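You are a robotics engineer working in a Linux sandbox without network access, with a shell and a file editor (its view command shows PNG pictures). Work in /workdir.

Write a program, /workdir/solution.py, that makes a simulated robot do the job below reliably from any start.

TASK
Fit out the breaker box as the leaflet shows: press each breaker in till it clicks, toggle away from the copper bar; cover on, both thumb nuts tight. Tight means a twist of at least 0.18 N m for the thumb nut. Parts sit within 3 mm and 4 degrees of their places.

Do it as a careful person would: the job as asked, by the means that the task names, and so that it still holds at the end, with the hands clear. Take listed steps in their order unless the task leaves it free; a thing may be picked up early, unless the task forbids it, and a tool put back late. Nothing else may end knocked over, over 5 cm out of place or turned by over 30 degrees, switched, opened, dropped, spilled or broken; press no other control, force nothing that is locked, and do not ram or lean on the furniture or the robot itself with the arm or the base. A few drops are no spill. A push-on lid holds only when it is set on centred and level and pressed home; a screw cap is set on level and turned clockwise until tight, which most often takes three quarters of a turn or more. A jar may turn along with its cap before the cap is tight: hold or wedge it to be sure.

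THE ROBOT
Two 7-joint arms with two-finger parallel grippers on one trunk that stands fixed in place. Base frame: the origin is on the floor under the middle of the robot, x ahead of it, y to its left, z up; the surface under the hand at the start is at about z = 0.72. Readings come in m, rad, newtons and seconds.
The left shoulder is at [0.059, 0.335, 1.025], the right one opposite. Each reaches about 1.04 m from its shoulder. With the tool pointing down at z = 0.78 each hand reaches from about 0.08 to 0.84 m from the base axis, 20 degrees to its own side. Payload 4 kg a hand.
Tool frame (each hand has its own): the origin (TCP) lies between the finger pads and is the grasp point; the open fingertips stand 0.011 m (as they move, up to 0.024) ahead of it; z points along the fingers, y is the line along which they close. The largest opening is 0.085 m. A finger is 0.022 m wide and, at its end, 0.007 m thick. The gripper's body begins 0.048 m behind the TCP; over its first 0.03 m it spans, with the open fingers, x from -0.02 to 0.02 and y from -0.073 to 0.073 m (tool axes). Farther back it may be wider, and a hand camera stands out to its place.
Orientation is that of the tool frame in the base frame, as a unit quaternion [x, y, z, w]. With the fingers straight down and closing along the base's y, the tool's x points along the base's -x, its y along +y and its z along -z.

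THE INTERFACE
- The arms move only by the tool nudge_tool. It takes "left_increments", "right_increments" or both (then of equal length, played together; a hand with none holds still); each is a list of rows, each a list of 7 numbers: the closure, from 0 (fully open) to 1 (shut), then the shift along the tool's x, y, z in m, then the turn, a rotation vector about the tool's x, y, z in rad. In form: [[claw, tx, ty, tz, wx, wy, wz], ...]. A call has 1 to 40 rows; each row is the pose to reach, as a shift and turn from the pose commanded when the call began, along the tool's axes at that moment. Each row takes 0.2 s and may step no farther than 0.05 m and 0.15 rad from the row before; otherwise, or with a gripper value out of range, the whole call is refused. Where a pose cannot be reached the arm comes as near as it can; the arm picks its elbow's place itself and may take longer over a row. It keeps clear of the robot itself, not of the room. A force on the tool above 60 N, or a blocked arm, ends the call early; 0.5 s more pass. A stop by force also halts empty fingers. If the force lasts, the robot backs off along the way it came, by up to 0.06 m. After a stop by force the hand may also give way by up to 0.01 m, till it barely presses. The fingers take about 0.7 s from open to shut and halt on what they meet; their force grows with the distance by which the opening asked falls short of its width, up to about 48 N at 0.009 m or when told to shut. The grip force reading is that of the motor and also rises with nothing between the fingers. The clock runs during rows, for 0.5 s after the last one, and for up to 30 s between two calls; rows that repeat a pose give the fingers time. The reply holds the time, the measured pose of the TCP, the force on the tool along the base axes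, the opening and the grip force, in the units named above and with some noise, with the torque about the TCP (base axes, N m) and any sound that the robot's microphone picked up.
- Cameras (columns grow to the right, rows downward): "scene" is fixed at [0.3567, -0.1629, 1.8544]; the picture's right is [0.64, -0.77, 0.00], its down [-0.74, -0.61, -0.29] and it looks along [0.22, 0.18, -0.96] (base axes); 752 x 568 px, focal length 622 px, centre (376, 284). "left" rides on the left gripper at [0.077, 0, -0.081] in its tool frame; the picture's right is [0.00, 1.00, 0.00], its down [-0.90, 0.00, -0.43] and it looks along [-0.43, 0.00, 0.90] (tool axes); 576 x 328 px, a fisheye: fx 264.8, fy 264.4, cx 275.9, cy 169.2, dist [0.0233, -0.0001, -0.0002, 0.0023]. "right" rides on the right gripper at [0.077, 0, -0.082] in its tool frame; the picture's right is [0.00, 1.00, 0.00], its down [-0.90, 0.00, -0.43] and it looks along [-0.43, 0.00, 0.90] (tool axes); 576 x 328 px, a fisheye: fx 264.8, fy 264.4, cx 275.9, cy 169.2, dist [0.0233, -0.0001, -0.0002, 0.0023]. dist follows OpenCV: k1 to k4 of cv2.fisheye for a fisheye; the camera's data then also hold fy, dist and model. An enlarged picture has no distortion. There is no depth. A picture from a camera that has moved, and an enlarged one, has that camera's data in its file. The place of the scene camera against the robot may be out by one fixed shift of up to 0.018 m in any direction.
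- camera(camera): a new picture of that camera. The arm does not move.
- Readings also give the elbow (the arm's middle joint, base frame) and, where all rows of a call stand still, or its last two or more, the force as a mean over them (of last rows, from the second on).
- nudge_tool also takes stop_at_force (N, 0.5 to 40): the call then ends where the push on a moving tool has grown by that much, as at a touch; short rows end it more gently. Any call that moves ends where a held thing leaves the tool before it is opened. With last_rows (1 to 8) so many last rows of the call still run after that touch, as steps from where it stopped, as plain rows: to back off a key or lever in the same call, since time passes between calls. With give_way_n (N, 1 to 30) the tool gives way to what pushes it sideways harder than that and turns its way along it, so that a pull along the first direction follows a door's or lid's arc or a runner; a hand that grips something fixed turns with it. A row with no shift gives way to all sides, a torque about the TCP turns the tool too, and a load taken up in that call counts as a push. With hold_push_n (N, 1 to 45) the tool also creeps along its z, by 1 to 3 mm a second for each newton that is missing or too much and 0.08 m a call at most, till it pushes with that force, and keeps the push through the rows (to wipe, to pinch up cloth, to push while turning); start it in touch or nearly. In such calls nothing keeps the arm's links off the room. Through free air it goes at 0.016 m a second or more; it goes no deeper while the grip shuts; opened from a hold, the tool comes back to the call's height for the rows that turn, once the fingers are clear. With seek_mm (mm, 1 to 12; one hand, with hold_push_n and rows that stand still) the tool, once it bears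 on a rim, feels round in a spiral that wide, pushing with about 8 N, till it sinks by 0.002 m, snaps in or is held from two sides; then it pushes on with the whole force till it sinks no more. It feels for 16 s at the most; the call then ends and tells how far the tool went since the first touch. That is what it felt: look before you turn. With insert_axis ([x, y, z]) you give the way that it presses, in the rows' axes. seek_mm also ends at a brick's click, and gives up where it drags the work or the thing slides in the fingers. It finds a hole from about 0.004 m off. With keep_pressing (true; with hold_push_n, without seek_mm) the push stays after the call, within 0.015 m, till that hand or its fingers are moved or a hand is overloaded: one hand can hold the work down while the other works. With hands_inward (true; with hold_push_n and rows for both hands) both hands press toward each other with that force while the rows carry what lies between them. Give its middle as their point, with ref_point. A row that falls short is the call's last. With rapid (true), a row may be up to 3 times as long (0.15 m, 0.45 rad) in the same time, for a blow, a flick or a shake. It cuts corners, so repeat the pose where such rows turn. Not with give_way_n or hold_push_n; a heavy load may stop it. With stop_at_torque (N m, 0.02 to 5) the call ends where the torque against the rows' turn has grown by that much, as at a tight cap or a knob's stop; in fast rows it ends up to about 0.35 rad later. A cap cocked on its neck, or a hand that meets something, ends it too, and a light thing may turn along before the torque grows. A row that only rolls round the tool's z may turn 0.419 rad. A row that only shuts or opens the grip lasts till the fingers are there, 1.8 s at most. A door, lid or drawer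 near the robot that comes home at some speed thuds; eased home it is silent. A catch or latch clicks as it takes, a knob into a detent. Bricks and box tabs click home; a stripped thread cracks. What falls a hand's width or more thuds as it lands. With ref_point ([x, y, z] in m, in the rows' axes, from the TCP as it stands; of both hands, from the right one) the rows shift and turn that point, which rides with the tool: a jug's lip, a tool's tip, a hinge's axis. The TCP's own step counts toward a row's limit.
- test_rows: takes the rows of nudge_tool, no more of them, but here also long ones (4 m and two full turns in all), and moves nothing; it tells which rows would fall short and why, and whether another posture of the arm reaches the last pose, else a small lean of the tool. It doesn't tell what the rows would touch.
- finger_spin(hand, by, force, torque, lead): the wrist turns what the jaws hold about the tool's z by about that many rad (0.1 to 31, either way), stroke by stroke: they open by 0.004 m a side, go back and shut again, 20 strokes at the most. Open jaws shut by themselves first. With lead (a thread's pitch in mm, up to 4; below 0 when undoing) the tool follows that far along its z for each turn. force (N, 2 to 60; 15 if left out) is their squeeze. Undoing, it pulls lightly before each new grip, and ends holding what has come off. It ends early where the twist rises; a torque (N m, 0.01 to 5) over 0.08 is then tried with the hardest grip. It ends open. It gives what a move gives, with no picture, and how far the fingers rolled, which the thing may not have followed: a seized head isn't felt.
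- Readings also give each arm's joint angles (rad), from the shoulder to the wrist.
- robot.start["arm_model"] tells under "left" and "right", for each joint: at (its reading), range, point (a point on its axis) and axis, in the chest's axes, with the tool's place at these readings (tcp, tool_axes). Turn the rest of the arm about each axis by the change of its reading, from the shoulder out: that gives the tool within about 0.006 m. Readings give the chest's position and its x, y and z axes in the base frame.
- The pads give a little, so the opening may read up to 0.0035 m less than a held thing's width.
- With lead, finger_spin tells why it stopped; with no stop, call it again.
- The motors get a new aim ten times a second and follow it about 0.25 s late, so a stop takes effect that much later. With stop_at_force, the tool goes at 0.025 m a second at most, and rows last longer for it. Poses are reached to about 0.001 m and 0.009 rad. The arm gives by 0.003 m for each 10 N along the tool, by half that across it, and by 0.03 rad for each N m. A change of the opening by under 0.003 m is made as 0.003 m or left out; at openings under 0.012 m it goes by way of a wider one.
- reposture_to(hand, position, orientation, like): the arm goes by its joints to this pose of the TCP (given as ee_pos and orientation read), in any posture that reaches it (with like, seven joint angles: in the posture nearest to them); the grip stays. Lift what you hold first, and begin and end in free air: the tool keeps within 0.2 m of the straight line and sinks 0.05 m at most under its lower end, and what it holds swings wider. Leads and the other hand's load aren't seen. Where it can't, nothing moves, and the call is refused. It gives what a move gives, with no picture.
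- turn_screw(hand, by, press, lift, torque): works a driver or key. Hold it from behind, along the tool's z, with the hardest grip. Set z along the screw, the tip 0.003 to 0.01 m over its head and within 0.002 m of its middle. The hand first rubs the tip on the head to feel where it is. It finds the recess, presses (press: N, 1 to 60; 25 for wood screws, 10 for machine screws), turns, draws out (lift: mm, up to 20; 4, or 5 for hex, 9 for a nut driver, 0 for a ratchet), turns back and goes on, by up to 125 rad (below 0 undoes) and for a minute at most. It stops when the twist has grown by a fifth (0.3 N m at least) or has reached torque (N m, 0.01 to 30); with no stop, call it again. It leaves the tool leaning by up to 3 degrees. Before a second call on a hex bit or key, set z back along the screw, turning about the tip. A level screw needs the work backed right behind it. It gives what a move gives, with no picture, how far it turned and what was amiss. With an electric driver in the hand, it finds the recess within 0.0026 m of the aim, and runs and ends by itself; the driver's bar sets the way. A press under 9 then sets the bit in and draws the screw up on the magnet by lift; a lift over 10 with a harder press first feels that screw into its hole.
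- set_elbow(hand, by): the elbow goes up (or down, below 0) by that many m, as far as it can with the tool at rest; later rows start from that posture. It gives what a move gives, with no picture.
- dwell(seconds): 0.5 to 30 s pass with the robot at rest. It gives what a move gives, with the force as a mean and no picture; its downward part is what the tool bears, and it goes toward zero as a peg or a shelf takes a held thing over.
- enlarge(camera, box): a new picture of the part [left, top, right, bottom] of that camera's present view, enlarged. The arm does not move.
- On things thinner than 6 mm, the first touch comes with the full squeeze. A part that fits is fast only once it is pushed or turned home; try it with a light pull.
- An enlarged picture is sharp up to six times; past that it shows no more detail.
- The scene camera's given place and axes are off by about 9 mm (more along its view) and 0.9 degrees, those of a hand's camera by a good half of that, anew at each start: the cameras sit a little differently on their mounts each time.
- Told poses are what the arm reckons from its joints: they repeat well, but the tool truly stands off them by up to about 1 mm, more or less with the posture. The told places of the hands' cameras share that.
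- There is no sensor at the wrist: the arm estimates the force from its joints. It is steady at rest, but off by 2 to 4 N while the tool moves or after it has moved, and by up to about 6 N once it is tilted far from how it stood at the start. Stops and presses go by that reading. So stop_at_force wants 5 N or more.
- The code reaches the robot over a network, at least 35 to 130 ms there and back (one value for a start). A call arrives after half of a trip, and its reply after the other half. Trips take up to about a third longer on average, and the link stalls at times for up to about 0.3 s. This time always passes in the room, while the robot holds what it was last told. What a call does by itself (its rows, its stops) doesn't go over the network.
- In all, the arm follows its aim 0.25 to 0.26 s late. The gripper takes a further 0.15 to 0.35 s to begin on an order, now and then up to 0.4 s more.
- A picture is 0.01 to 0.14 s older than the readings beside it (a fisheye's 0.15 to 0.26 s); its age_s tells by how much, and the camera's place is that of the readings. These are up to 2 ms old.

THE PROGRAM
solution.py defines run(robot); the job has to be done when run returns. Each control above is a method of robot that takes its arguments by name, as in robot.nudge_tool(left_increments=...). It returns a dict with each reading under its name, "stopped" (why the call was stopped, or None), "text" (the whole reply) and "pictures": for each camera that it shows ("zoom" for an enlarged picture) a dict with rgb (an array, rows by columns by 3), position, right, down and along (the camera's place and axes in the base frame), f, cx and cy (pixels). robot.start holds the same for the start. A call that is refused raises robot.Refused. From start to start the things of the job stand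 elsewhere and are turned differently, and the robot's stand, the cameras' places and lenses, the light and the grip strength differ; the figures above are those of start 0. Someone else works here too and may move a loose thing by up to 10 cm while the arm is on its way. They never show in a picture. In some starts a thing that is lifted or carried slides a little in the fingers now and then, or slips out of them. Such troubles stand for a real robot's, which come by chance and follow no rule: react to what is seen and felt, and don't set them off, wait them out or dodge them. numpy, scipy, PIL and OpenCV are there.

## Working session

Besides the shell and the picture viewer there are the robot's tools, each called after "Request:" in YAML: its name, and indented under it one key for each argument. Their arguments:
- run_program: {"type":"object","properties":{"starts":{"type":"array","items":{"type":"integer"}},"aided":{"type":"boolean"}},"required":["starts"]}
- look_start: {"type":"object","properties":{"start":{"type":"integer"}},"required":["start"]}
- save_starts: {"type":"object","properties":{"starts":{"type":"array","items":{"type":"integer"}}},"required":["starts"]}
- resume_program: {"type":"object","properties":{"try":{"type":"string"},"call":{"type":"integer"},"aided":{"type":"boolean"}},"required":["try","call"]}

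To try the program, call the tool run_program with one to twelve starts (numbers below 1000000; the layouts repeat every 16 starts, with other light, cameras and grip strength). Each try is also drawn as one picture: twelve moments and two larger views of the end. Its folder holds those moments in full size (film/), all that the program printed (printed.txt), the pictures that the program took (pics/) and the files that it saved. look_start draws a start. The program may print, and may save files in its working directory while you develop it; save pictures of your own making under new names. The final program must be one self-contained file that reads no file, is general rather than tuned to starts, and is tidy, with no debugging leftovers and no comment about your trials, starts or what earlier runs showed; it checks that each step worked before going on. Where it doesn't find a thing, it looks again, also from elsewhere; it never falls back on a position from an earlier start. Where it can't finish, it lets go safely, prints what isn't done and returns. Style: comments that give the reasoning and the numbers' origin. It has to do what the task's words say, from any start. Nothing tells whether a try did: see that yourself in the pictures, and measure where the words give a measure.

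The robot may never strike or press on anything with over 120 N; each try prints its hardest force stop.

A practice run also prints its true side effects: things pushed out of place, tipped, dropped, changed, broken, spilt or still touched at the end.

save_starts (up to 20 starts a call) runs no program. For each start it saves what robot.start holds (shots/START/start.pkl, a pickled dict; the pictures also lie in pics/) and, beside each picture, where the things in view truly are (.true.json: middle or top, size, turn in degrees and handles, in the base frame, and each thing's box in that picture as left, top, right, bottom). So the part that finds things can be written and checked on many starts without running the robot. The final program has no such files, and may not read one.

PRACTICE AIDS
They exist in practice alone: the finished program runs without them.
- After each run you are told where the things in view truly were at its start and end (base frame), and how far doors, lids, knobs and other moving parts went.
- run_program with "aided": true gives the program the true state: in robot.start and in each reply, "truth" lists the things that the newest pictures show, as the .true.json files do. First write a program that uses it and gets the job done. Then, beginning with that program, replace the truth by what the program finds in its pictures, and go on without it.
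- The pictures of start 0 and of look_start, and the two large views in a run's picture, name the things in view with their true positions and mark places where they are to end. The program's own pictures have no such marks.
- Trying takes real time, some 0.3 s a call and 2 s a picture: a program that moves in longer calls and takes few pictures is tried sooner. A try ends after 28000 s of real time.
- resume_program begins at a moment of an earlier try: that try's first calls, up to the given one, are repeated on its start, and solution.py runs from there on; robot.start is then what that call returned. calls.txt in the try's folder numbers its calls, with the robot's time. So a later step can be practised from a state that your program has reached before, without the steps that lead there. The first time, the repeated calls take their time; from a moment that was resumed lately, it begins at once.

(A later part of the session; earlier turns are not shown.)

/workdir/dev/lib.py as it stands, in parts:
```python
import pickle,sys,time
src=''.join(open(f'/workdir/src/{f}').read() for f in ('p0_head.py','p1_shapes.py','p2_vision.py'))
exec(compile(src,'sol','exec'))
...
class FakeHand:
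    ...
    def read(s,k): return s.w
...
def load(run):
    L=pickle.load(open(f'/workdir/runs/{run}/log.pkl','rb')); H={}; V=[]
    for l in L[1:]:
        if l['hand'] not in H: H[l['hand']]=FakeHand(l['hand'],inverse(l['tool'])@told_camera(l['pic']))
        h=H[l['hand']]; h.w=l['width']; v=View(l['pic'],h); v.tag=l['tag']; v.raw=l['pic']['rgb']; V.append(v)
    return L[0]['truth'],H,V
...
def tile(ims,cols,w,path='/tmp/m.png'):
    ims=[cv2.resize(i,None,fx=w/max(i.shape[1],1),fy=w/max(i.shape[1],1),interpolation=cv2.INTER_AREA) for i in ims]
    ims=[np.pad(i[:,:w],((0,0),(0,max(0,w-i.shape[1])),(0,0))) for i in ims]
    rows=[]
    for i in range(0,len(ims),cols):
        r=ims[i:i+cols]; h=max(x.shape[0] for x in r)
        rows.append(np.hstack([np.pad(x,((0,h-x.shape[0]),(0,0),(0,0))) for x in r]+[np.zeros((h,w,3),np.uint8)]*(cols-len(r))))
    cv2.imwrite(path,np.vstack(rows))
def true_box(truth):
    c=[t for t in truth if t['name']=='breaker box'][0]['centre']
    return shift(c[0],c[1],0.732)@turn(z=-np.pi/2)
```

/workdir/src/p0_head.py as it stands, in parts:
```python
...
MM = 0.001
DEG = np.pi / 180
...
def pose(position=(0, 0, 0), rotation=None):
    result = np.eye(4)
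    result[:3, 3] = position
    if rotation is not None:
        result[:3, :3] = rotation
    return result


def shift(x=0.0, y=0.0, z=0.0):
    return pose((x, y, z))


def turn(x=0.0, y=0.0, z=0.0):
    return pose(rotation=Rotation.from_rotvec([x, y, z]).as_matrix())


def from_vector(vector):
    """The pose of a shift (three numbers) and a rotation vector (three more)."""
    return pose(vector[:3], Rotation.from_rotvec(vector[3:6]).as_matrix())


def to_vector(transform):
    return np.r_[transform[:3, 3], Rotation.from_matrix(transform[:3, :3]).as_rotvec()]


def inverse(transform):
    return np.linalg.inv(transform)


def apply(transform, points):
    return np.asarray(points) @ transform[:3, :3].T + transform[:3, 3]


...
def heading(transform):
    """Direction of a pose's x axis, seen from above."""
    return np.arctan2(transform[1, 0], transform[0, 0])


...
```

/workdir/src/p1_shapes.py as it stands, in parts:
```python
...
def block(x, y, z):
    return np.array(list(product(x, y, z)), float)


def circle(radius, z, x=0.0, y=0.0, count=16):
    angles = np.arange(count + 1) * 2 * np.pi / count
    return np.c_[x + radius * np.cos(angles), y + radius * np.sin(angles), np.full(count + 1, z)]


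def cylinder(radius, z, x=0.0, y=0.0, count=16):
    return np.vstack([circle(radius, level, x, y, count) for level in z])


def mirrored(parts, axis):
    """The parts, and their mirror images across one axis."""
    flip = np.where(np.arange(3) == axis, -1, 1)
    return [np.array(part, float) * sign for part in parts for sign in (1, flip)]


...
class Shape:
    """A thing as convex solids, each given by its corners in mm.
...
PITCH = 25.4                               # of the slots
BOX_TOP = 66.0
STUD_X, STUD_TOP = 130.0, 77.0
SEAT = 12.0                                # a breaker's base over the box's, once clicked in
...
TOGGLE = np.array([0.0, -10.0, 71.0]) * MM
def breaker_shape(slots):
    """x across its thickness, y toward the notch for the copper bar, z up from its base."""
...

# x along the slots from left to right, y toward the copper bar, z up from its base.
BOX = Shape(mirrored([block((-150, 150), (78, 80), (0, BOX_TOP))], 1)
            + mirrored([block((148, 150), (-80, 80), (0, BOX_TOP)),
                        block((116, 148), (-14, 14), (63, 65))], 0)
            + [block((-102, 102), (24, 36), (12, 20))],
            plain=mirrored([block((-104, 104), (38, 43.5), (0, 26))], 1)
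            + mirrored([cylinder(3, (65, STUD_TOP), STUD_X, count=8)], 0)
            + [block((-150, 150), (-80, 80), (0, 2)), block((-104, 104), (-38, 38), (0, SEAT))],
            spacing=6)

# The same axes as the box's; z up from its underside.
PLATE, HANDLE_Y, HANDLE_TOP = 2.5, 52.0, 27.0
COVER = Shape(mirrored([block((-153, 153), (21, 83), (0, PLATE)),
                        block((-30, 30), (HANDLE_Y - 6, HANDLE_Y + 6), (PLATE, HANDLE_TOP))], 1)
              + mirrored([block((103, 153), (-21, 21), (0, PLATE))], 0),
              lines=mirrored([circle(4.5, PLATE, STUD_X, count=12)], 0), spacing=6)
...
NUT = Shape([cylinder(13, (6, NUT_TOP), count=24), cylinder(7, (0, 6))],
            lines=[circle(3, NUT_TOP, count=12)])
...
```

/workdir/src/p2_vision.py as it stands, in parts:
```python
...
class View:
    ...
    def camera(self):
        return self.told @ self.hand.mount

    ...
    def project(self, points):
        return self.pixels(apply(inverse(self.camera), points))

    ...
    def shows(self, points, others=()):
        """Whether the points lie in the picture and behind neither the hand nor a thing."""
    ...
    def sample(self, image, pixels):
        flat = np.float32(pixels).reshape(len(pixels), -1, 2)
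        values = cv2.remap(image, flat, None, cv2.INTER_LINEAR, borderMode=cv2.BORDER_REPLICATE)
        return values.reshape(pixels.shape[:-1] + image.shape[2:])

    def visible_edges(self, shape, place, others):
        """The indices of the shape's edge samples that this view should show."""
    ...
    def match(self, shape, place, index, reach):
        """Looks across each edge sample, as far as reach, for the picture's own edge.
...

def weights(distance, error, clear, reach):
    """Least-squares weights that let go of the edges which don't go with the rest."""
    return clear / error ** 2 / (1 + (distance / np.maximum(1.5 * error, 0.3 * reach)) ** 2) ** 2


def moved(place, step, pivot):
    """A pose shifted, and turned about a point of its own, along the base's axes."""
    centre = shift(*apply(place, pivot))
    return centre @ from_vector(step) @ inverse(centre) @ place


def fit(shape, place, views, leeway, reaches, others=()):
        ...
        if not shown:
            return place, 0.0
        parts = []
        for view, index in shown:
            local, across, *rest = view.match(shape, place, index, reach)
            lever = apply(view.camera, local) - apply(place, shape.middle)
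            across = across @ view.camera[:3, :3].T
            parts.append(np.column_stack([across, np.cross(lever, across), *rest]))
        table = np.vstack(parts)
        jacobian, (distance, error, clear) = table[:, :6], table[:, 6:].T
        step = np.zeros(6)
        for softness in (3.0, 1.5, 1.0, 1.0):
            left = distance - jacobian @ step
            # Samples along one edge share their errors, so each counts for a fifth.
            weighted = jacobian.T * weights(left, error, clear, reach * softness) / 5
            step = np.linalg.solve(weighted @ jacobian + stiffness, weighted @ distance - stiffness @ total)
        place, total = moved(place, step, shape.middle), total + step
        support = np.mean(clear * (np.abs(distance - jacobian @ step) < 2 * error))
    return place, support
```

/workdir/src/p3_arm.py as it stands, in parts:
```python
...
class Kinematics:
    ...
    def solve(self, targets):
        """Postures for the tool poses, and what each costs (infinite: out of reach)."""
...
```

View /tmp/m.png

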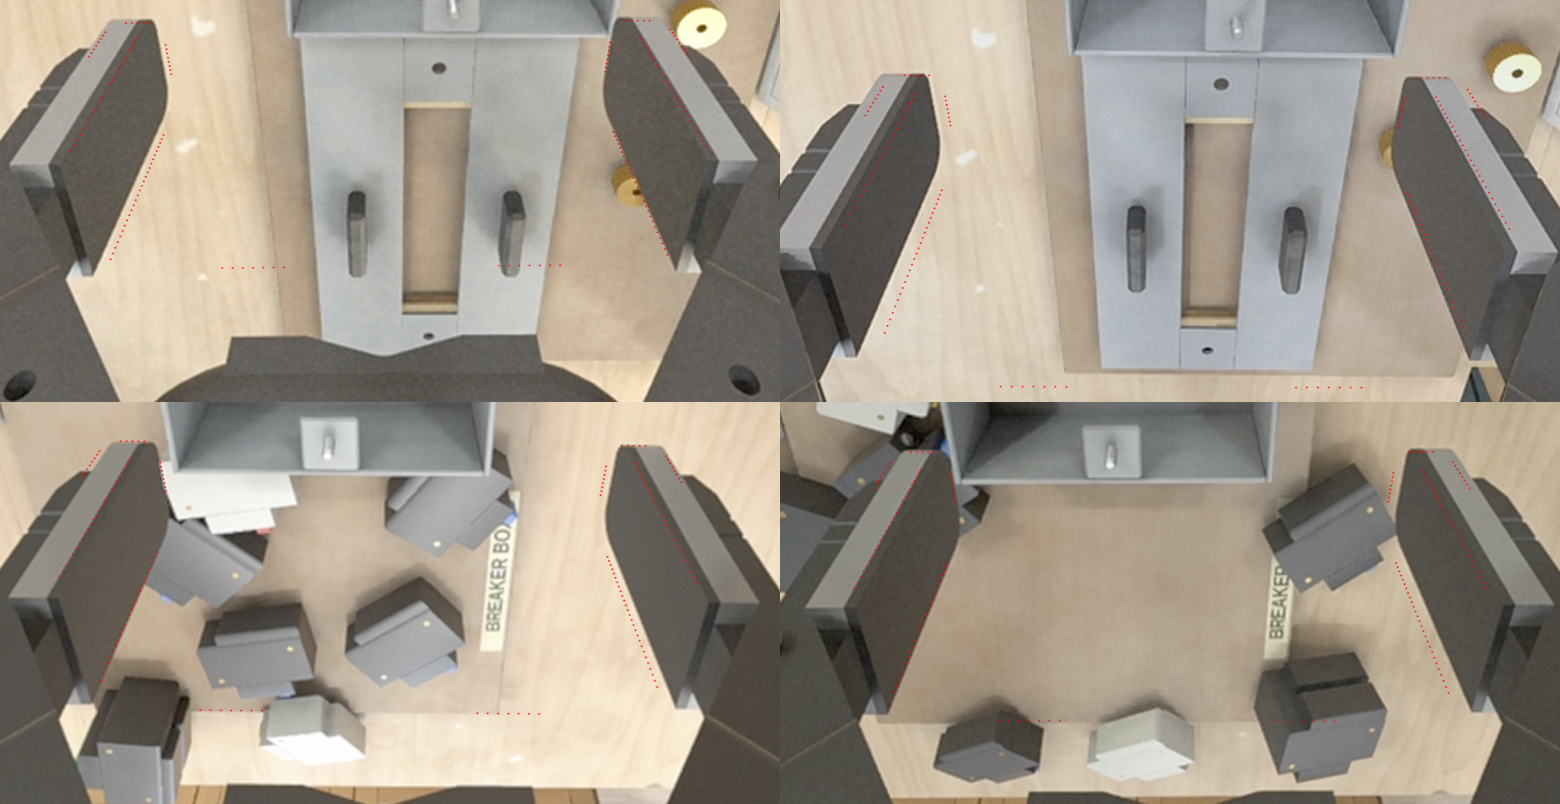

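```bash
cd /workdir; cat >> src/p1_shapes.py <<'E'

# The open pads' outlines as the hand's own camera sees them.
PADS = Shape(plain=[block((-20, 20), (-41, 41), (-100, -60))], spacing=1, lines=mirrored(
    [[(-11, 42.5, -24), (-11, 42.5, 3)], [(-4, 42.5, 11), (4, 42.5, 11)],
     [(9.5, 43.5, 9.5), (9.5, 49, 9.5)], [(11, 50, 0), (11, 50, 5)]], 1))
E
cat >> src/p2_vision.py <<'E'


def calibrate(hand, views, box, reaches, leeway):
    """Fits how the camera sits on its mount, and with it the box's pose.

    The pads fix the camera's place. The box, level and seen from several sides, fixes
    its turn. The mount is off by some 5 mm and 0.5 degrees.
    """
    stiffness = np.diag(1 / np.square(np.r_[[6 * MM] * 3, [0.6 * DEG] * 3, leeway]))
    total = np.zeros(6)
    for reach in np.array(reaches) * MM:
        parts = []
        for view, on_box in product(views, (False, True) if box is not None else (False,)):
            shape, place = (BOX, box) if on_box else (PADS, view.tool)
            index = view.visible_edges(shape, place, () if on_box else None)
            if len(index) >= 8:
                local, across, *rest = view.match(shape, place, index, reach)
                way = across @ view.camera[:3, :3].T * on_box
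                lever = apply(view.camera, local) - apply(place, shape.middle)
                parts.append(np.column_stack([-across, -np.cross(local, across),
                                              way, np.cross(lever, way), *rest]))
        if not parts:
            return box, 0.0
        table = np.vstack(parts)
        step, support = robust_step(table, reach, stiffness, np.r_[to_vector(hand.mount), total])
        hand.mount, total = hand.mount @ from_vector(step[:6]), total + step[6:]
        if box is not None:
            box = moved(box, step[6:], BOX.middle)
    return box, support
E
python3 - <<'E'
p='/workdir/src/p2_vision.py'; s=open(p).read()
a=s.index('def weights'); b=s.index('def moved')
s=s[:a]+'''def robust_step(table, reach, stiffness, total):
    """One round of least squares, which lets go of edges that don't go with the rest.

    Each row of the table holds an edge sample's derivatives, then what match found.
    Gives the step, and the share of the samples that bear it out.
    """
    jacobian, (distance, error, clear) = table[:, :-3], table[:, -3:].T
    step = np.zeros(len(total))
    for softness in (0.9, 0.45, 0.3, 0.3):
        excess = (distance - jacobian @ step) / np.maximum(1.5 * error, softness * reach)
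        # Samples along one edge share their errors, so each counts for a fifth.
        weighted = jacobian.T * clear / (5 * error ** 2 * (1 + excess ** 2) ** 2)
        step = np.linalg.solve(weighted @ jacobian + stiffness, weighted @ distance - stiffness @ total)
    return step, np.mean(clear * (np.abs(distance - jacobian @ step) < 2 * error))


'''+s[b:]
a=s.index('        table = np.vstack(parts)\n        jacobian'); b=s.index('    return place, support')
s=s[:a]+'''        step, support = robust_step(np.vstack(parts), reach, stiffness, total)
        place, total = moved(place, step, shape.middle), total + step
'''+s[b:]
open(p,'w').write(s)
E
cat > /tmp/t2.py <<'E'
exec(open('/workdir/dev/lib.py').read())
out={}; E=[]
for s in range(8):
    truth,H,V=load(f'008_start{s}'); B=true_box(truth)
    for n,h in H.items():
        vs=[v for v in V if v.hand is h and v.tag=='box']; best=[]
        for dx,dy in product((-.006,0,.006),repeat=2):
            h.mount=shift(dx,dy,0); _,sup=calibrate(h,vs,None,[6,6,4,2,1,1],[1]*6); best.append((sup,h.mount))
        sup0,h.mount=max(best,key=lambda b:b[0]); m0=to_vector(h.mount)
        P,sup=calibrate(h,vs,B,[5,5,3,2,1.5,1.5,1.5],[.01,.01,.01,1e-5,1e-5,.05]); out[s,n]=h.mount,P
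        E.append(to_vector(inverse(B)@P)*1e3)
        print(s,n,round(sup0,2),[round(b[0],1) for b in best].count(round(sup0,1)),m0[:3]*1e3,to_vector(h.mount)*1e3,round(sup,2),E[-1])
print(np.mean(E,0),np.std(E,0),np.mean([to_vector(o[0]) for o in out.values()],0)*1e3)
pickle.dump(out,open('/tmp/mounts.pkl','wb'))
E
python3 /tmp/t2.py
```

```text
0 left 0.9 4 [-4.31 -0.17 -9.21] [-5.08  0.16 -9.47  3.4   8.83 -4.91] 0.89 [ 0.16 -0.47 -2.2  -0.   -0.   -2.13]
0 right 0.92 6 [ 1.26  4.95 -6.57] [ 0.92  5.42 -6.85  4.08  7.1   4.49] 0.9 [ 0.12  0.53 -1.53 -0.    0.   -2.99]
1 left 0.9 4 [ -2.79  -1.93 -10.25] [ -2.8   -2.56 -10.02  -3.96   2.29  -7.02] 0.9 [ 0.53  1.17 -1.75 -0.   -0.   -1.88]
1 right 0.9 4 [-0.44 -2.83 -3.42] [-0.65 -2.61 -3.6   5.45  2.31  6.45] 0.92 [-1.45  0.15 -0.64 -0.    0.   -0.51]
2 left 0.91 4 [ 3.93 -0.28  3.11] [ 4.53  0.05  2.93  3.6  -0.64  7.65] 0.85 [ 1.84  0.9  -2.15 -0.   -0.    2.27]
2 right 0.9 6 [ 1.15 -4.21 -2.68] [ 0.88 -3.78 -2.94  7.05  2.53 -5.99] 0.9 [ 0.21  1.47 -2.71 -0.   -0.   -2.72]
3 left 0.89 5 [ 0.35  0.79 -6.7 ] [ 0.69  0.26 -6.54 -6.3  -4.16 -4.92] 0.89 [ 0.08  0.43 -2.26 -0.   -0.   -1.07]
3 right 0.89 5 [-3.52  6.61 -3.94] [-4.06  7.06 -4.13  3.1   3.64  1.08] 0.89 [-0.91  0.85 -1.59 -0.    0.   -2.32]
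4 left 0.9 4 [ 4.49  6.92 -3.11] [ 4.95  6.65 -2.95 -2.31  3.16 12.23] 0.89 [ 0.19  2.37 -1.49 -0.    0.   -0.68]
4 right 0.91 6 [-4.59 -0.6   7.27] [-5.38 -1.04  7.49 -3.01  6.67 -3.04] 0.89 [-1.16  0.37 -1.23 -0.    0.    0.42]
5 left 0.85 4 [2.76 3.   2.66] [2.57 3.04 2.61 2.96 0.39 0.02] 0.81 [-0.49  0.28 -2.18 -0.    0.    2.16]
5 right 0.91 3 [6.2  0.96 5.11] [6.06 0.78 5.19 0.42 5.06 0.4 ] 0.88 [-0.18  0.69 -1.3   0.   -0.    1.44]
6 left 0.88 6 [-1.04 -0.51 -7.99] [-0.17 -0.4  -8.12  1.39 -5.96  5.34] 0.89 [ 0.48  0.92 -1.43 -0.   -0.   -1.38]
6 right 0.91 6 [ 1.16 -1.91 -3.95] [  2.17  -2.28  -3.83  -3.01 -15.14  -3.57] 0.9 [-0.25  0.91 -1.53 -0.    0.   -4.67]
7 left 0.9 1 [ 3.93 -2.23 15.26] [ 4.2  -3.31 15.89 -8.7  -4.53  0.17] 0.83 [ 0.03  2.08 -1.35 -0.    0.    1.22]
7 right 0.89 3 [-0.96 -7.38 -6.09] [-1.65 -7.47 -6.16  2.37  7.6   3.53] 0.82 [-0.74 -0.32 -2.35 -0.    0.    4.14]
[-0.1   0.77 -1.73 -0.    0.   -0.54] [0.75 0.74 0.51 0.   0.   2.25] [ 0.45 -0.   -1.91  0.41  1.2   0.74]
```

```bash
cd /workdir; cat > /tmp/t4.py <<'E'
exec(open('/workdir/dev/lib.py').read())
M=pickle.load(open('/tmp/mounts.pkl','rb'))
P0=dict(top=66,L=150,W=80,wall=2,tabx=116,taby=14,tabz=65,barx=102,bar0=24,bar1=36,barz=20, gap=42.5,tip=11,cx=9.5,back=50)
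sig=dict(top=.7,L=.2,W=.2,wall=1,tabx=2,taby=2,tabz=2,barx=2,bar0=2,bar1=2,barz=2,gap=1,tip=1,cx=1,back=2)
def build(p):
    g=type('P',(),p)
    box=Shape(mirrored([block((-g.L,g.L),(g.W-g.wall,g.W),(0,g.top))],1)+mirrored([block((g.L-g.wall,g.L),(-g.W,g.W),(0,g.top)),block((g.tabx,g.L-g.wall),(-g.taby,g.taby),(g.tabz-2,g.tabz))],0)
      +[block((-g.barx,g.barx),(g.bar0,g.bar1),(12,g.barz))],plain=mirrored([block((-104,104),(38,43.5),(0,26))],1)+mirrored([cylinder(3,(65,STUD_TOP),STUD_X,count=8)],0)+[block((-150,150),(-80,80),(0,2)),block((-104,104),(-38,38),(0,SEAT))],spacing=6)
    pads=Shape(plain=[block((-20,20),(-41,41),(-100,-60))],spacing=1,lines=mirrored([[(-11,g.gap,-24),(-11,g.gap,3)],[(-4,g.gap,g.tip),(4,g.gap,g.tip)],[(g.cx,43.5,g.tip-1.5),(g.cx,49,g.tip-1.5)],[(11,g.back,0),(11,g.back,5)]],1))
    return box,pads
from scipy.spatial import cKDTree
D=[]
for s in range(8):
    truth,H,V=load(f'008_start{s}'); B=true_box(truth)
    for n,h in H.items():
        h.mount=M[s,n][0]; D.append([h,[v for v in V if v.hand is h and v.tag in('box','cover','near')],B,M[s,n][1]])
p=dict(P0); K=list(p); nk=len(K)
for it in range(6):
    sh=build(p); der=[[],[]]
    for k in K:
        s2=build({**p,k:p[k]+0.01})
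        for i in (0,1):
            j=cKDTree(s2[i].points).query(sh[i].points)[1]; d=(s2[i].points[j]-sh[i].points)/0.01; d[np.abs(d).max(1)>.002]=0; der[i].append(d)
    der=[np.array(d) for d in der]; parts=[]; N=nk+12*len(D); tot=np.zeros(N); lee=np.ones(N)
    tot[:nk]=[p[k]-P0[k] for k in K]; lee[:nk]=[sig[k] for k in K]
    for di,(h,vs,B,P) in enumerate(D):
        o=nk+12*di; tot[o:o+6]=to_vector(h.mount); tot[o+6:o+9]=P[:3,3]-B[:3,3]; tot[o+11]=heading(P)-heading(B)
        lee[o:o+12]=[.006]*3+[.01]*3+[.001,.001,.0005,1e-5,1e-5,.003]
        for v in vs:
            for i,(shape,place) in enumerate(((sh[0],P),(sh[1],v.tool))):
                idx=v.visible_edges(shape,place,() if i==0 else None)
                if len(idx)<8: continue
                local,across,*rest=v.match(shape,place,idx,1.5*MM)
                way=across@v.camera[:3,:3].T; lever=apply(v.camera,local)-apply(place,shape.middle)
                J=np.zeros((len(idx),N)); J[:,:nk]=np.einsum('kni,ni->nk',der[i][:,idx],way@place[:3,:3])
                J[:,o:o+6]=np.c_[-across,-np.cross(local,across)]
                if i==0: J[:,o+6:o+12]=np.c_[way,np.cross(lever,way)]
                parts.append(np.column_stack([J,*rest]))
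    step,sup=robust_step(np.vstack(parts),1.5*MM,np.diag(1/lee**2),tot)
    for i,k in enumerate(K): p[k]+=step[i]
    for di,d in enumerate(D):
        o=nk+12*di; d[0].mount=d[0].mount@from_vector(step[o:o+6]); d[3]=moved(d[3],step[o+6:o+12],BOX.middle)
    print(round(sup,3),{k:round(float(v),2) for k,v in p.items()})
E=[to_vector(inverse(d[2])@d[3])*1e3 for d in D]; print(np.mean(E,0),np.std(E,0),np.mean([to_vector(d[0].mount) for d in D],0)*1e3)
E
python3 /tmp/t4.py
```

```text
0.9 {'top': 65.42, 'L': 150.03, 'W': 79.95, 'wall': 2.72, 'tabx': 115.99, 'taby': 13.69, 'tabz': 65.05, 'barx': 102.01, 'bar0': 23.33, 'bar1': 35.97, 'barz': 19.61, 'gap': 42.63, 'tip': 10.74, 'cx': 9.53, 'back': 49.15}
0.926 {'top': 65.51, 'L': 149.9, 'W': 79.87, 'wall': 2.78, 'tabx': 115.96, 'taby': 13.63, 'tabz': 65.28, 'barx': 101.9, 'bar0': 23.3, 'bar1': 35.92, 'barz': 19.74, 'gap': 42.6, 'tip': 10.88, 'cx': 9.51, 'back': 49.08}
0.931 {'top': 65.53, 'L': 149.87, 'W': 79.84, 'wall': 2.77, 'tabx': 115.93, 'taby': 13.62, 'tabz': 65.32, 'barx': 101.85, 'bar0': 23.28, 'bar1': 35.9, 'barz': 19.79, 'gap': 42.58, 'tip': 10.91, 'cx': 9.51, 'back': 49.06}
0.932 {'top': 65.53, 'L': 149.86, 'W': 79.84, 'wall': 2.77, 'tabx': 115.93, 'taby': 13.62, 'tabz': 65.32, 'barx': 101.85, 'bar0': 23.28, 'bar1': 35.89, 'barz': 19.8, 'gap': 42.58, 'tip': 10.92, 'cx': 9.51, 'back': 49.05}
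0.931 {'top': 65.54, 'L': 149.86, 'W': 79.84, 'wall': 2.77, 'tabx': 115.93, 'taby': 13.62, 'tabz': 65.33, 'barx': 101.84, 'bar0': 23.28, 'bar1': 35.89, 'barz': 19.8, 'gap': 42.58, 'tip': 10.92, 'cx': 9.51, 'back': 49.05}
0.931 {'top': 65.54, 'L': 149.86, 'W': 79.84, 'wall': 2.77, 'tabx': 115.93, 'taby': 13.62, 'tabz': 65.33, 'barx': 101.84, 'bar0': 23.28, 'bar1': 35.89, 'barz': 19.81, 'gap': 42.58, 'tip': 10.92, 'cx': 9.51, 'back': 49.05}
[-0.22  0.16 -0.01 -0.   -0.   -0.36] [0.36 0.47 0.31 0.   0.   0.9 ] [ 0.43 -0.02 -2.14  0.08  1.2   0.55]
```

```bash
cd /workdir; python3 - <<'E'
p='/workdir/src/p1_shapes.py'; s=open(p).read()
a=s.index('# x along the slots from left'); b=s.index('# The same axes as the box')
s=s[:a]+'''# x along the slots from left to right, y toward the copper bar, z up from its base.
BOX = Shape(mirrored([block((-149.9, 149.9), (77.2, 79.9), (0, BOX_TOP))], 1)
            + mirrored([block((147.2, 149.9), (-79.9, 79.9), (0, BOX_TOP)),
                        block((116, 147.2), (-13.6, 13.6), (63.3, 65.3))], 0)
            + [block((-101.8, 101.8), (23.3, 35.9), (SEAT, 19.8))],
            plain=mirrored([block((-104, 104), (38, 43.5), (0, 26))], 1)
            + mirrored([cylinder(3, (65, STUD_TOP), STUD_X, count=8)], 0)
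            + [block((-150, 150), (-80, 80), (0, 2)), block((-104, 104), (-38, 38), (0, SEAT))],
            spacing=6)

'''+s[b:]
s=s.replace("BOX_TOP = 66.0","BOX_TOP = 65.6")
s=s.replace("""[[(-11, 42.5, -24), (-11, 42.5, 3)], [(-4, 42.5, 11), (4, 42.5, 11)],
     [(9.5, 43.5, 9.5), (9.5, 49, 9.5)], [(11, 50, 0), (11, 50, 5)]]""","""[[(-11, 42.6, -24), (-11, 42.6, 3)], [(-4, 42.6, 10.9), (4, 42.6, 10.9)],
     [(9.5, 43.5, 9.4), (9.5, 48.5, 9.4)], [(11, 49.05, 0), (11, 49.05, 5)]]""")
open(p,'w').write(s)
E
python3 /tmp/t2.py | tail -1
cat > /tmp/t5.py <<'E'
exec(open('/workdir/dev/lib.py').read())
ims=[]
for s,i in ((5,4),(5,5),(2,5),(3,5),(6,4),(7,12)):
    truth,H,V=load(f'008_start{s}'); v=V[i]
    r,g,b=v.rgb.transpose(2,0,1)
    warm=(r-b)/(r+b+20); 
    wood=np.clip((warm-.06)/.06,0,1)
    blue=np.clip(((b-r)/(b+20)-.2)/.12,0,1)
    green=np.clip(((g-np.maximum(r,b))/(g+20)-.06)/.08,0,1)
    red=np.clip(((r-g-1.5*np.abs(g-b))/(r+20)-.15)/.12,0,1)
    brass=np.clip(((2*g-r-b)/(r+20)-.12)/.08,0,1)*(r>g)
    o=np.dstack([wood*.4]*3)
    for m,c in((blue,(1,0,0)),(green,(0,1,0)),(red,(0,0,1)),(brass,(0,1,1))): o=o*(1-m[...,None])+m[...,None]*c
    ims.append((o*255).astype(np.uint8))
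tile(ims,3,520)
E
python3 /tmp/t5.py
```

```text
[-0.25  0.24 -0.22 -0.   -0.   -0.15] [0.44 0.47 0.46 0.   0.   1.8 ] [ 0.42 -0.01 -2.2   0.16  1.29  0.42]
```

View /tmp/m.png

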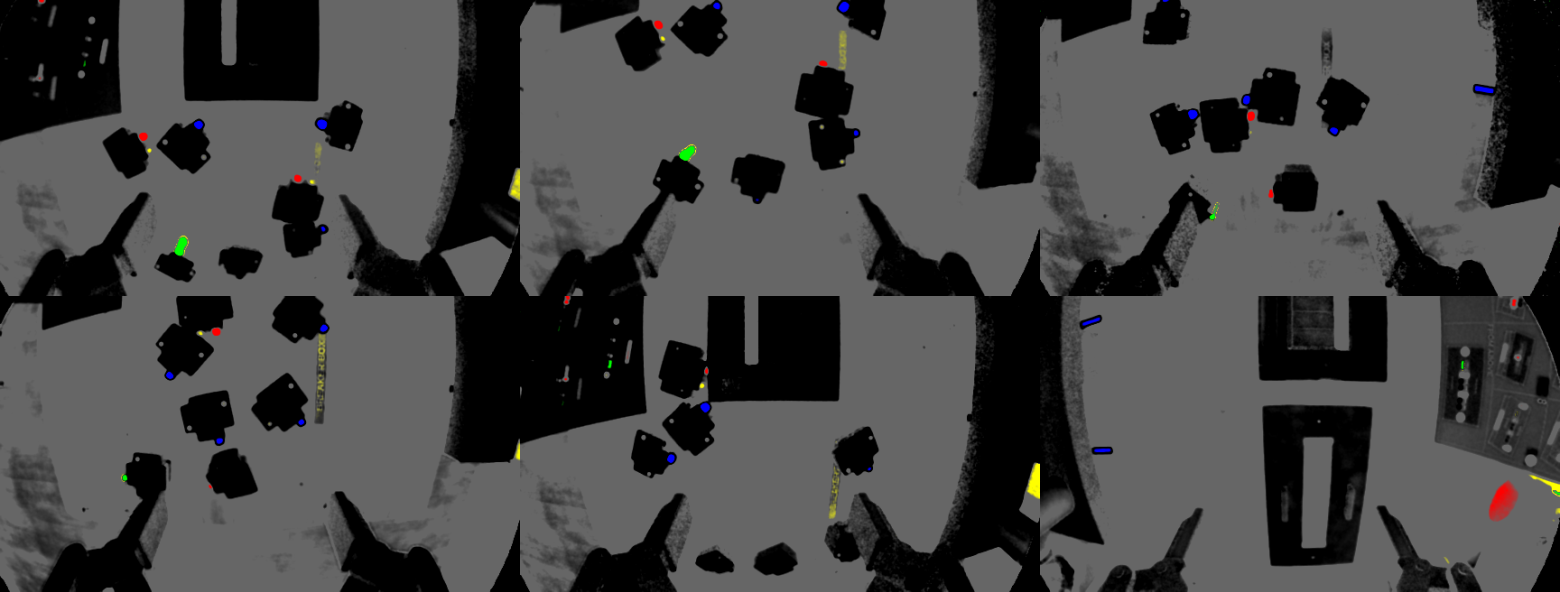

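```bash
cd /workdir; cat > /tmp/t6.py <<'E'
exec(open('/workdir/dev/lib.py').read())
M=pickle.load(open('/tmp/mounts.pkl','rb'))
ims=[]
for s in range(8):
    truth,H,V=load(f'008_start{s}')
    for n,h in H.items():
        h.mount,B=M[s,n]; vs=[v for v in V if v.hand is h and v.tag=='box']
        def med(pts):
            P=apply(B,np.array(pts)*MM); return np.median(np.vstack([v.sample(v.rgb,v.project(P))[v.shows(P,[T(BOX,B)])] for v in vs]),0)
        tab=med(block((-140,-120,120,140),(-9,9),(66,))); fl=med(block(np.arange(-130,131,20),(55,65),(3,))); cu=med(block(np.arange(-90,91,20),(30,),(20.5,))); wd=med(block(np.arange(-130,131,20),(-95,-105),(1,))); tb=med(block(np.arange(-130,131,20),(-140,-160),(-12,)))
        w=lambda c:round(float((c[0]-c[2])/(c[0]+c[2]+20)),3)
        print(s,n[0],tab.round(),tab[[0,2]]/tab[1],fl[[0,2]]/fl[1],cu.round(),wd.round(),tb.round(),w(tab),w(fl),w(wd),w(tb),w(cu))
        if s in(3,1) and n=='right':
            for v in V:
                if v.tag=='cover': ims.append(v.raw[250:420,200:400])
E
python3 /tmp/t6.py; python3 - <<'E'
import json,glob
for s in range(16):
    f=glob.glob(f'/workdir/shots/{s}/pics/*scene*.true.json')[0]
    T=json.load(open(f)); T=T if isinstance(T,list) else T.get('things',T)
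    print(s,[(t['centre'],t['tilt'],t['foot_top_z']) for t in T if 'nut' in t['name']])
E
```

```text
0 l [133. 139. 137.] [0.96 0.99] [0.94 1.01] [120.  67.  38.] [104.  92.  76.] [168. 149. 116.] -0.013 -0.031 0.138 0.171 0.461
0 r [143. 145. 141.] [0.98 0.97] [0.97 0.99] [146.  81.  45.] [124. 105.  85.] [195. 168. 128.] 0.006 -0.009 0.17 0.193 0.481
1 l [121. 119. 112.] [1.01 0.94] [1.01 0.93] [101.  54.  29.] [124. 101.  76.] [190. 158. 116.] 0.035 0.034 0.216 0.226 0.478
1 r [140. 141. 135.] [0.99 0.96] [1.   0.95] [126.  69.  39.] [134. 111.  87.] [194. 164. 123.] 0.017 0.022 0.195 0.213 0.469
2 l [163. 162. 167.] [1.01 1.03] [1.   1.05] [138.  75.  47.] [144. 120. 100.] [218. 185. 152.] -0.011 -0.021 0.166 0.171 0.443
2 r [137. 144. 151.] [0.95 1.05] [0.96 1.05] [125.  72.  46.] [135. 118. 100.] [203. 181. 151.] -0.044 -0.044 0.139 0.139 0.413
3 l [172. 177. 178.] [0.97 1.01] [0.97 1.  ] [147.  85.  51.] [141. 121.  98.] [216. 188. 151.] -0.016 -0.016 0.165 0.166 0.441
3 r [153. 154. 151.] [0.99 0.98] [0.99 0.98] [151.  84.  50.] [144. 120.  96.] [214. 182. 142.] 0.006 0.003 0.185 0.194 0.456
4 l [162. 160. 156.] [1.01 0.98] [1. 1.] [121.  64.  35.] [134. 112.  90.] [207. 175. 138.] 0.017 -0.0 0.18 0.189 0.489
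4 r [145. 135. 124.] [1.08 0.92] [1.06 0.94] [123.  62.  32.] [122.  94.  71.] [183. 144. 105.] 0.074 0.053 0.239 0.253 0.517
5 l [159. 162. 160.] [0.98 0.99] [0.97 0.99] [136.  75.  46.] [133. 111.  89.] [202. 173. 137.] -0.002 -0.006 0.181 0.183 0.446
5 r [154. 149. 142.] [1.03 0.95] [1.03 0.96] [141.  76.  44.] [139. 110.  85.] [208. 169. 128.] 0.04 0.032 0.223 0.225 0.471
6 l [125. 131. 131.] [0.96 1.  ] [0.94 1.  ] [112.  63.  38.] [101.  88.  71.] [164. 144. 112.] -0.019 -0.024 0.158 0.178 0.437
6 r [115. 120. 116.] [0.96 0.96] [0.96 0.98] [125.  70.  40.] [106.  90.  71.] [169. 146. 109.] -0.002 -0.008 0.176 0.202 0.455
7 l [138. 135. 127.] [1.02 0.94] [1.   0.96] [109.  58.  32.] [121.  98.  77.] [193. 160. 122.] 0.037 0.019 0.202 0.213 0.481
7 r [140. 133. 124.] [1.05 0.93] [1.04 0.93] [125.  65.  34.] [122.  98.  75.] [191. 155. 115.] 0.055 0.048 0.215 0.235 0.507
0 [([0.729, -0.378, 0.74], 0, [0.732, 0.749]), ([0.745, -0.248, 0.74], 0, [0.732, 0.749])]
1 [([0.734, -0.071, 0.74], 0, [0.732, 0.749]), ([0.765, -0.21, 0.74], 0, [0.732, 0.749])]
2 [([0.816, -0.266, 0.74], 0, [0.732, 0.749]), ([0.762, -0.331, 0.74], 0, [0.732, 0.749])]
3 [([0.758, -0.385, 0.74], 0, [0.732, 0.749]), ([0.816, -0.351, 0.733], 90, [0.715, 0.751])]
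4 [([0.754, 0.085, 0.74], 0, [0.732, 0.749]), ([0.715, -0.259, 0.74], 0, [0.732, 0.749])]
5 [([0.719, -0.158, 0.74], 0, [0.732, 0.749]), ([0.796, -0.38, 0.74], 0, [0.732, 0.749])]
6 [([0.765, -0.476, 0.74], 0, [0.732, 0.749]), ([0.724, -0.219, 0.74], 0, [0.732, 0.749])]
7 [([0.781, -0.392, 0.74], 0, [0.732, 0.749]), ([0.767, -0.339, 0.74], 0, [0.732, 0.749])]
8 [([0.793, -0.318, 0.74], 0, [0.732, 0.749]), ([0.721, -0.24, 0.74], 0, [0.732, 0.749])]
9 [([0.777, -0.297, 0.74], 0, [0.732, 0.749]), ([0.71, -0.062, 0.74], 0, [0.732, 0.749])]
10 [([0.795, -0.385, 0.74], 0, [0.732, 0.749]), ([0.722, -0.21, 0.74], 0, [0.732, 0.749])]
11 [([0.746, -0.213, 0.74], 0, [0.732, 0.749]), ([0.767, -0.435, 0.74], 0, [0.732, 0.749])]
12 [([0.743, -0.146, 0.74], 0, [0.732, 0.749]), ([0.762, -0.372, 0.74], 0, [0.732, 0.749])]
13 [([0.75, -0.223, 0.74], 0, [0.732, 0.749]), ([0.811, -0.385, 0.733], 55, [0.716, 0.751])]
14 [([0.833, -0.363, 0.728], 0, [0.72, 0.737]), ([0.739, -0.153, 0.74], 0, [0.732, 0.749])]
15 [([0.765, -0.431, 0.74], 0, [0.732, 0.749]), ([0.78, -0.383, 0.74], 0, [0.732, 0.749])]
```

```bash
cd /workdir; cat >> src/p1_shapes.py <<'E'

# The board that the kit lies on, and the leaflet that leans behind it, each from the table up.
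TABLE = 0.72
BOARD = Shape([block((-480, 480), (-160, 160), (0, 12))], spacing=12)
LEAFLET = Shape([[(x, y, z) for x in (-210, 210) for y, z in ((0, 0), (135, 265), (190, 0))]], spacing=12)
E
cat > src/p2b_find.py <<'E'


# ---------------------------------------------------------------------------- finding things

def ramp(value, low, high):
    return np.clip((value - low) / (high - low), 0, 1)


def tint(name, rgb):
    """How well white-balanced pixels go with a colour, from 0 to 1.

    The bounds lie midway between what the pictures show of it and of the things around it.
    """
    r, g, b = np.moveaxis(rgb, -1, 0)
    wood = ramp((r - b) / (r + b + 20), 0.06, 0.12)
    return {"wood": lambda: wood,
            "grey": lambda: 1 - wood,
            "black": lambda: (1 - wood) * ramp(g, 165, 125),
            "dark": lambda: (1 - wood) * ramp(g, 110, 70),
            "white": lambda: (1 - wood) * ramp(g, 65, 100),
            "blue": lambda: ramp((b - r) / (b + 20), 0.17, 0.3),
            "green": lambda: ramp((g - np.maximum(r, b)) / (g + 20), 0.06, 0.14),
            "red": lambda: ramp((r - g - 1.5 * np.abs(g - b)) / (r + 20), 0.12, 0.25),
            "copper": lambda: ramp((r - g) / (r + 20), 0.22, 0.32),
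            "brass": lambda: ramp((2 * g - r - b) / (r + 20), 0.09, 0.16) * (r > 0.95 * g)}[name]()


def lattice(x, y, z):
    return block(x, y, z) * MM


class Kind:
    """What the things of one sort look like and how they may lie.

    paints: (colour, points that show it, weight); the first one's middle is looked for first.
    rests: the ways it may lie, as turns. yaws: how many headings to try.
    """

    def __init__(self, name, shape, paints, rests, yaws, grain):
        self.name, self.shape, self.paints, self.yaws, self.grain = name, shape, paints, yaws, grain
        self.rests = [shift(z=-apply(rest, shape.corners)[:, 2].min()) @ rest for rest in rests]


ON_SIDES = [turn(y=np.pi / 2), turn(y=-np.pi / 2)]
ON_ENDS = [turn(x=np.pi / 2), turn(x=-np.pi / 2)]


def breaker_kind(name, slots, body, toggle):
    sides = np.array([-1, 1]) * (slots * PITCH / 2 - 4)
    inside = np.vstack([lattice(sides, (-33, -11, 11, 33), (13, 29, 46)),
                        lattice(sides, (-32, -8, 16), (4,)), lattice(sides, (-16, 14), (58,))])
    kind = Kind(name, breaker_shape(slots), [(toggle, TOGGLE + lattice(sides / 2, (-2, 2), (0,)), 1),
                                             (body, inside, 3)],
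                [np.eye(4), *ON_SIDES, *ON_ENDS], 24, 4 * MM)
    kind.slots = slots
    return kind


DOUBLE = breaker_kind("double breaker", 2, "black", "green")
GROUND_FAULT = breaker_kind("ground-fault breaker", 1, "white", "red")
SINGLE = breaker_kind("single breaker", 1, "black", "blue")
# From left to right, as the leaflet shows.
ROW = [DOUBLE, GROUND_FAULT, SINGLE, SINGLE, GROUND_FAULT, SINGLE, SINGLE]

NUT_KIND = Kind("thumb nut", NUT, [("brass", circle(9, 11.5, count=8)[1:] * MM, 1)],
                [turn(y=angle * DEG) for angle in (0, 55, 90, 180)], 12, 4 * MM)
COVER_KIND = Kind("cover", COVER, [
    ("dark", lattice((-22, 0, 22), (HANDLE_Y,), (20,)), 1),
    ("dark", lattice((-22, 0, 22), (-HANDLE_Y,), (20,)), 1),
    ("white", lattice((-145, -105, -65, 65, 105, 145), (-75, -30, 30, 75), (PLATE,)), 3),
    ("wood", lattice((-80, -40, 0, 40, 80), (0,), (PLATE,)), 1)], [np.eye(4)], 72, 8 * MM)
BOX_KIND = Kind("box", BOX, [
    ("copper", lattice(np.arange(-96, 97, 24), (29.5,), (20,)), 2),
    ("dark", lattice(np.arange(-96, 97, 48), (-25, 5), (SEAT,)), 1),
    ("grey", lattice((-143, -70, 0, 70, 143), (-73, 73), (BOX_TOP,)), 1)], [np.eye(4)], 72, 8 * MM)


class Thing:
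    def __init__(self, kind, place, shape=None):
        self.kind, self.pose = kind, place
        self.shape = shape or kind.shape

    @property
    def middle(self):
        return apply(self.pose, self.shape.middle)


def colour_at(views, colour, points, others=()):
    """The colour's match at the points in each view, and whether that view shows them."""
    flat = points.reshape(-1, 3)
    values, seen = np.zeros((2, len(views), len(flat)))
    for k, view in enumerate(views):
        shown = view.shows(flat, others)
        seen[k] = shown
        if shown.any():
            rgb = view.sample(view.rgb, view.project(flat[shown])) * view.hand.balance
            values[k, shown] = tint(colour, rgb)
    shape = (len(views), *points.shape[:-1])
    return values.reshape(shape), seen.reshape(shape)


def likeness(kind, places, views, others=()):
    """How well the colours in the views go with a thing at each of the poses, from 0 to 1."""
    total = 0
    for colour, points, weight in kind.paints:
        world = np.einsum("nij,pj->npi", places[:, :3, :3], points) + places[:, None, :3, 3]
        values, seen = colour_at(views, colour, world, others)
        total += weight * values.sum(axis=(0, 2)) / np.maximum(seen.sum(axis=(0, 2)), len(points) / 2)
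    return total / sum(weight for *_, weight in kind.paints)


def guesses(kind, views, centre, extent, levels, others):
    """Poses within the extent of the centre that the colours allow, the likeliest first."""
    colour, points, _ = kind.paints[0]
    axes = [np.arange(c - e, c + e, kind.grain) for c, e in zip(centre, extent)]
    found = [np.empty((0, 4, 4))]
    for rest, level in product(kind.rests, levels):
        mark = apply(rest, points.mean(axis=0))
        grid = np.stack(np.meshgrid(*axes, [level + mark[2]]), axis=-1).reshape(-1, 3)
        values, seen = colour_at(views, colour, grid, others)
        # The mark may be hidden behind the thing itself in some views, but not in most.
        grid = grid[(values.max(axis=0) > 0.5) & (values.sum(axis=0) > 0.3 * seen.sum(axis=0))]
        yaws = kind.yaws if np.ptp(apply(rest, kind.shape.corners)[:, :2], axis=0).std() > 1e-4 else 1
        for yaw in np.arange(yaws) * 2 * np.pi / yaws:
            places = np.tile(turn(z=yaw) @ shift(*-mark) @ rest, (len(grid), 1, 1))
            places[:, :3, 3] += grid
            found.append(places)
    places = np.vstack(found)
    scores = likeness(kind, places, views, others)
    order = np.argsort(-scores)
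    return places[order[scores[order] > 0.55]]
E
cat > /tmp/t7.py <<'E'
exec(open('/workdir/dev/lib.py').read())
M=pickle.load(open('/tmp/mounts.pkl','rb'))
for s in (0,3):
    truth,H,V=load(f'008_start{s}')
    for n,h in H.items(): h.mount,B=M[s,n]; h.balance=np.ones(3)
    box=Thing(BOX_KIND,B)
    vs=[v for v in V if v.tag=='survey']
    for kind in (DOUBLE,GROUND_FAULT,SINGLE,NUT_KIND,COVER_KIND,BOX_KIND):
        t=time.time(); g=guesses(kind,vs,B[:2,3]+[.03,0],(.27,.6),(0.727,),[box] if kind is not BOX_KIND else []); print(kind.name,len(g),time.time()-t,apply(g[0],kind.shape.middle)*1e3 if len(g) else '')
E
sed -i "s/'p2_vision.py'))/'p2_vision.py','p2b_find.py'))/" dev/lib.py; python3 /tmp/t7.py
```

```text
Traceback (most recent call last):
  File "/tmp/t7.py", line 9, in <module>
    t=time.time(); g=guesses(kind,vs,B[:2,3]+[.03,0],(.27,.6),(0.727,),[box] if kind is not BOX_KIND else []); print(kind.name,len(g),time.time()-t,apply(g[0],kind.shape.middle)*1e3 if len(g) else '')
                     ~~~~~~~^^^^^^^^^^^^^^^^^^^^^^^^^^^^^^^^^^^^^^^^^^^^^^^^^^^^^^^^^^^^^^^^^^^^^^^^^^^^^^^^^
  File "sol", line 580, in guesses
  File "sol", line 558, in likeness
  File "sol", line 547, in colour_at
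  File "sol", line 324, in sample
cv2.error: OpenCV(4.12.0) /io/opencv/modules/imgproc/src/imgwarp.cpp:1713: error: (-215:Assertion failed) dst.cols < SHRT_MAX && dst.rows < SHRT_MAX && src.cols < SHRT_MAX && src.rows < SHRT_MAX in function 'remap'
```

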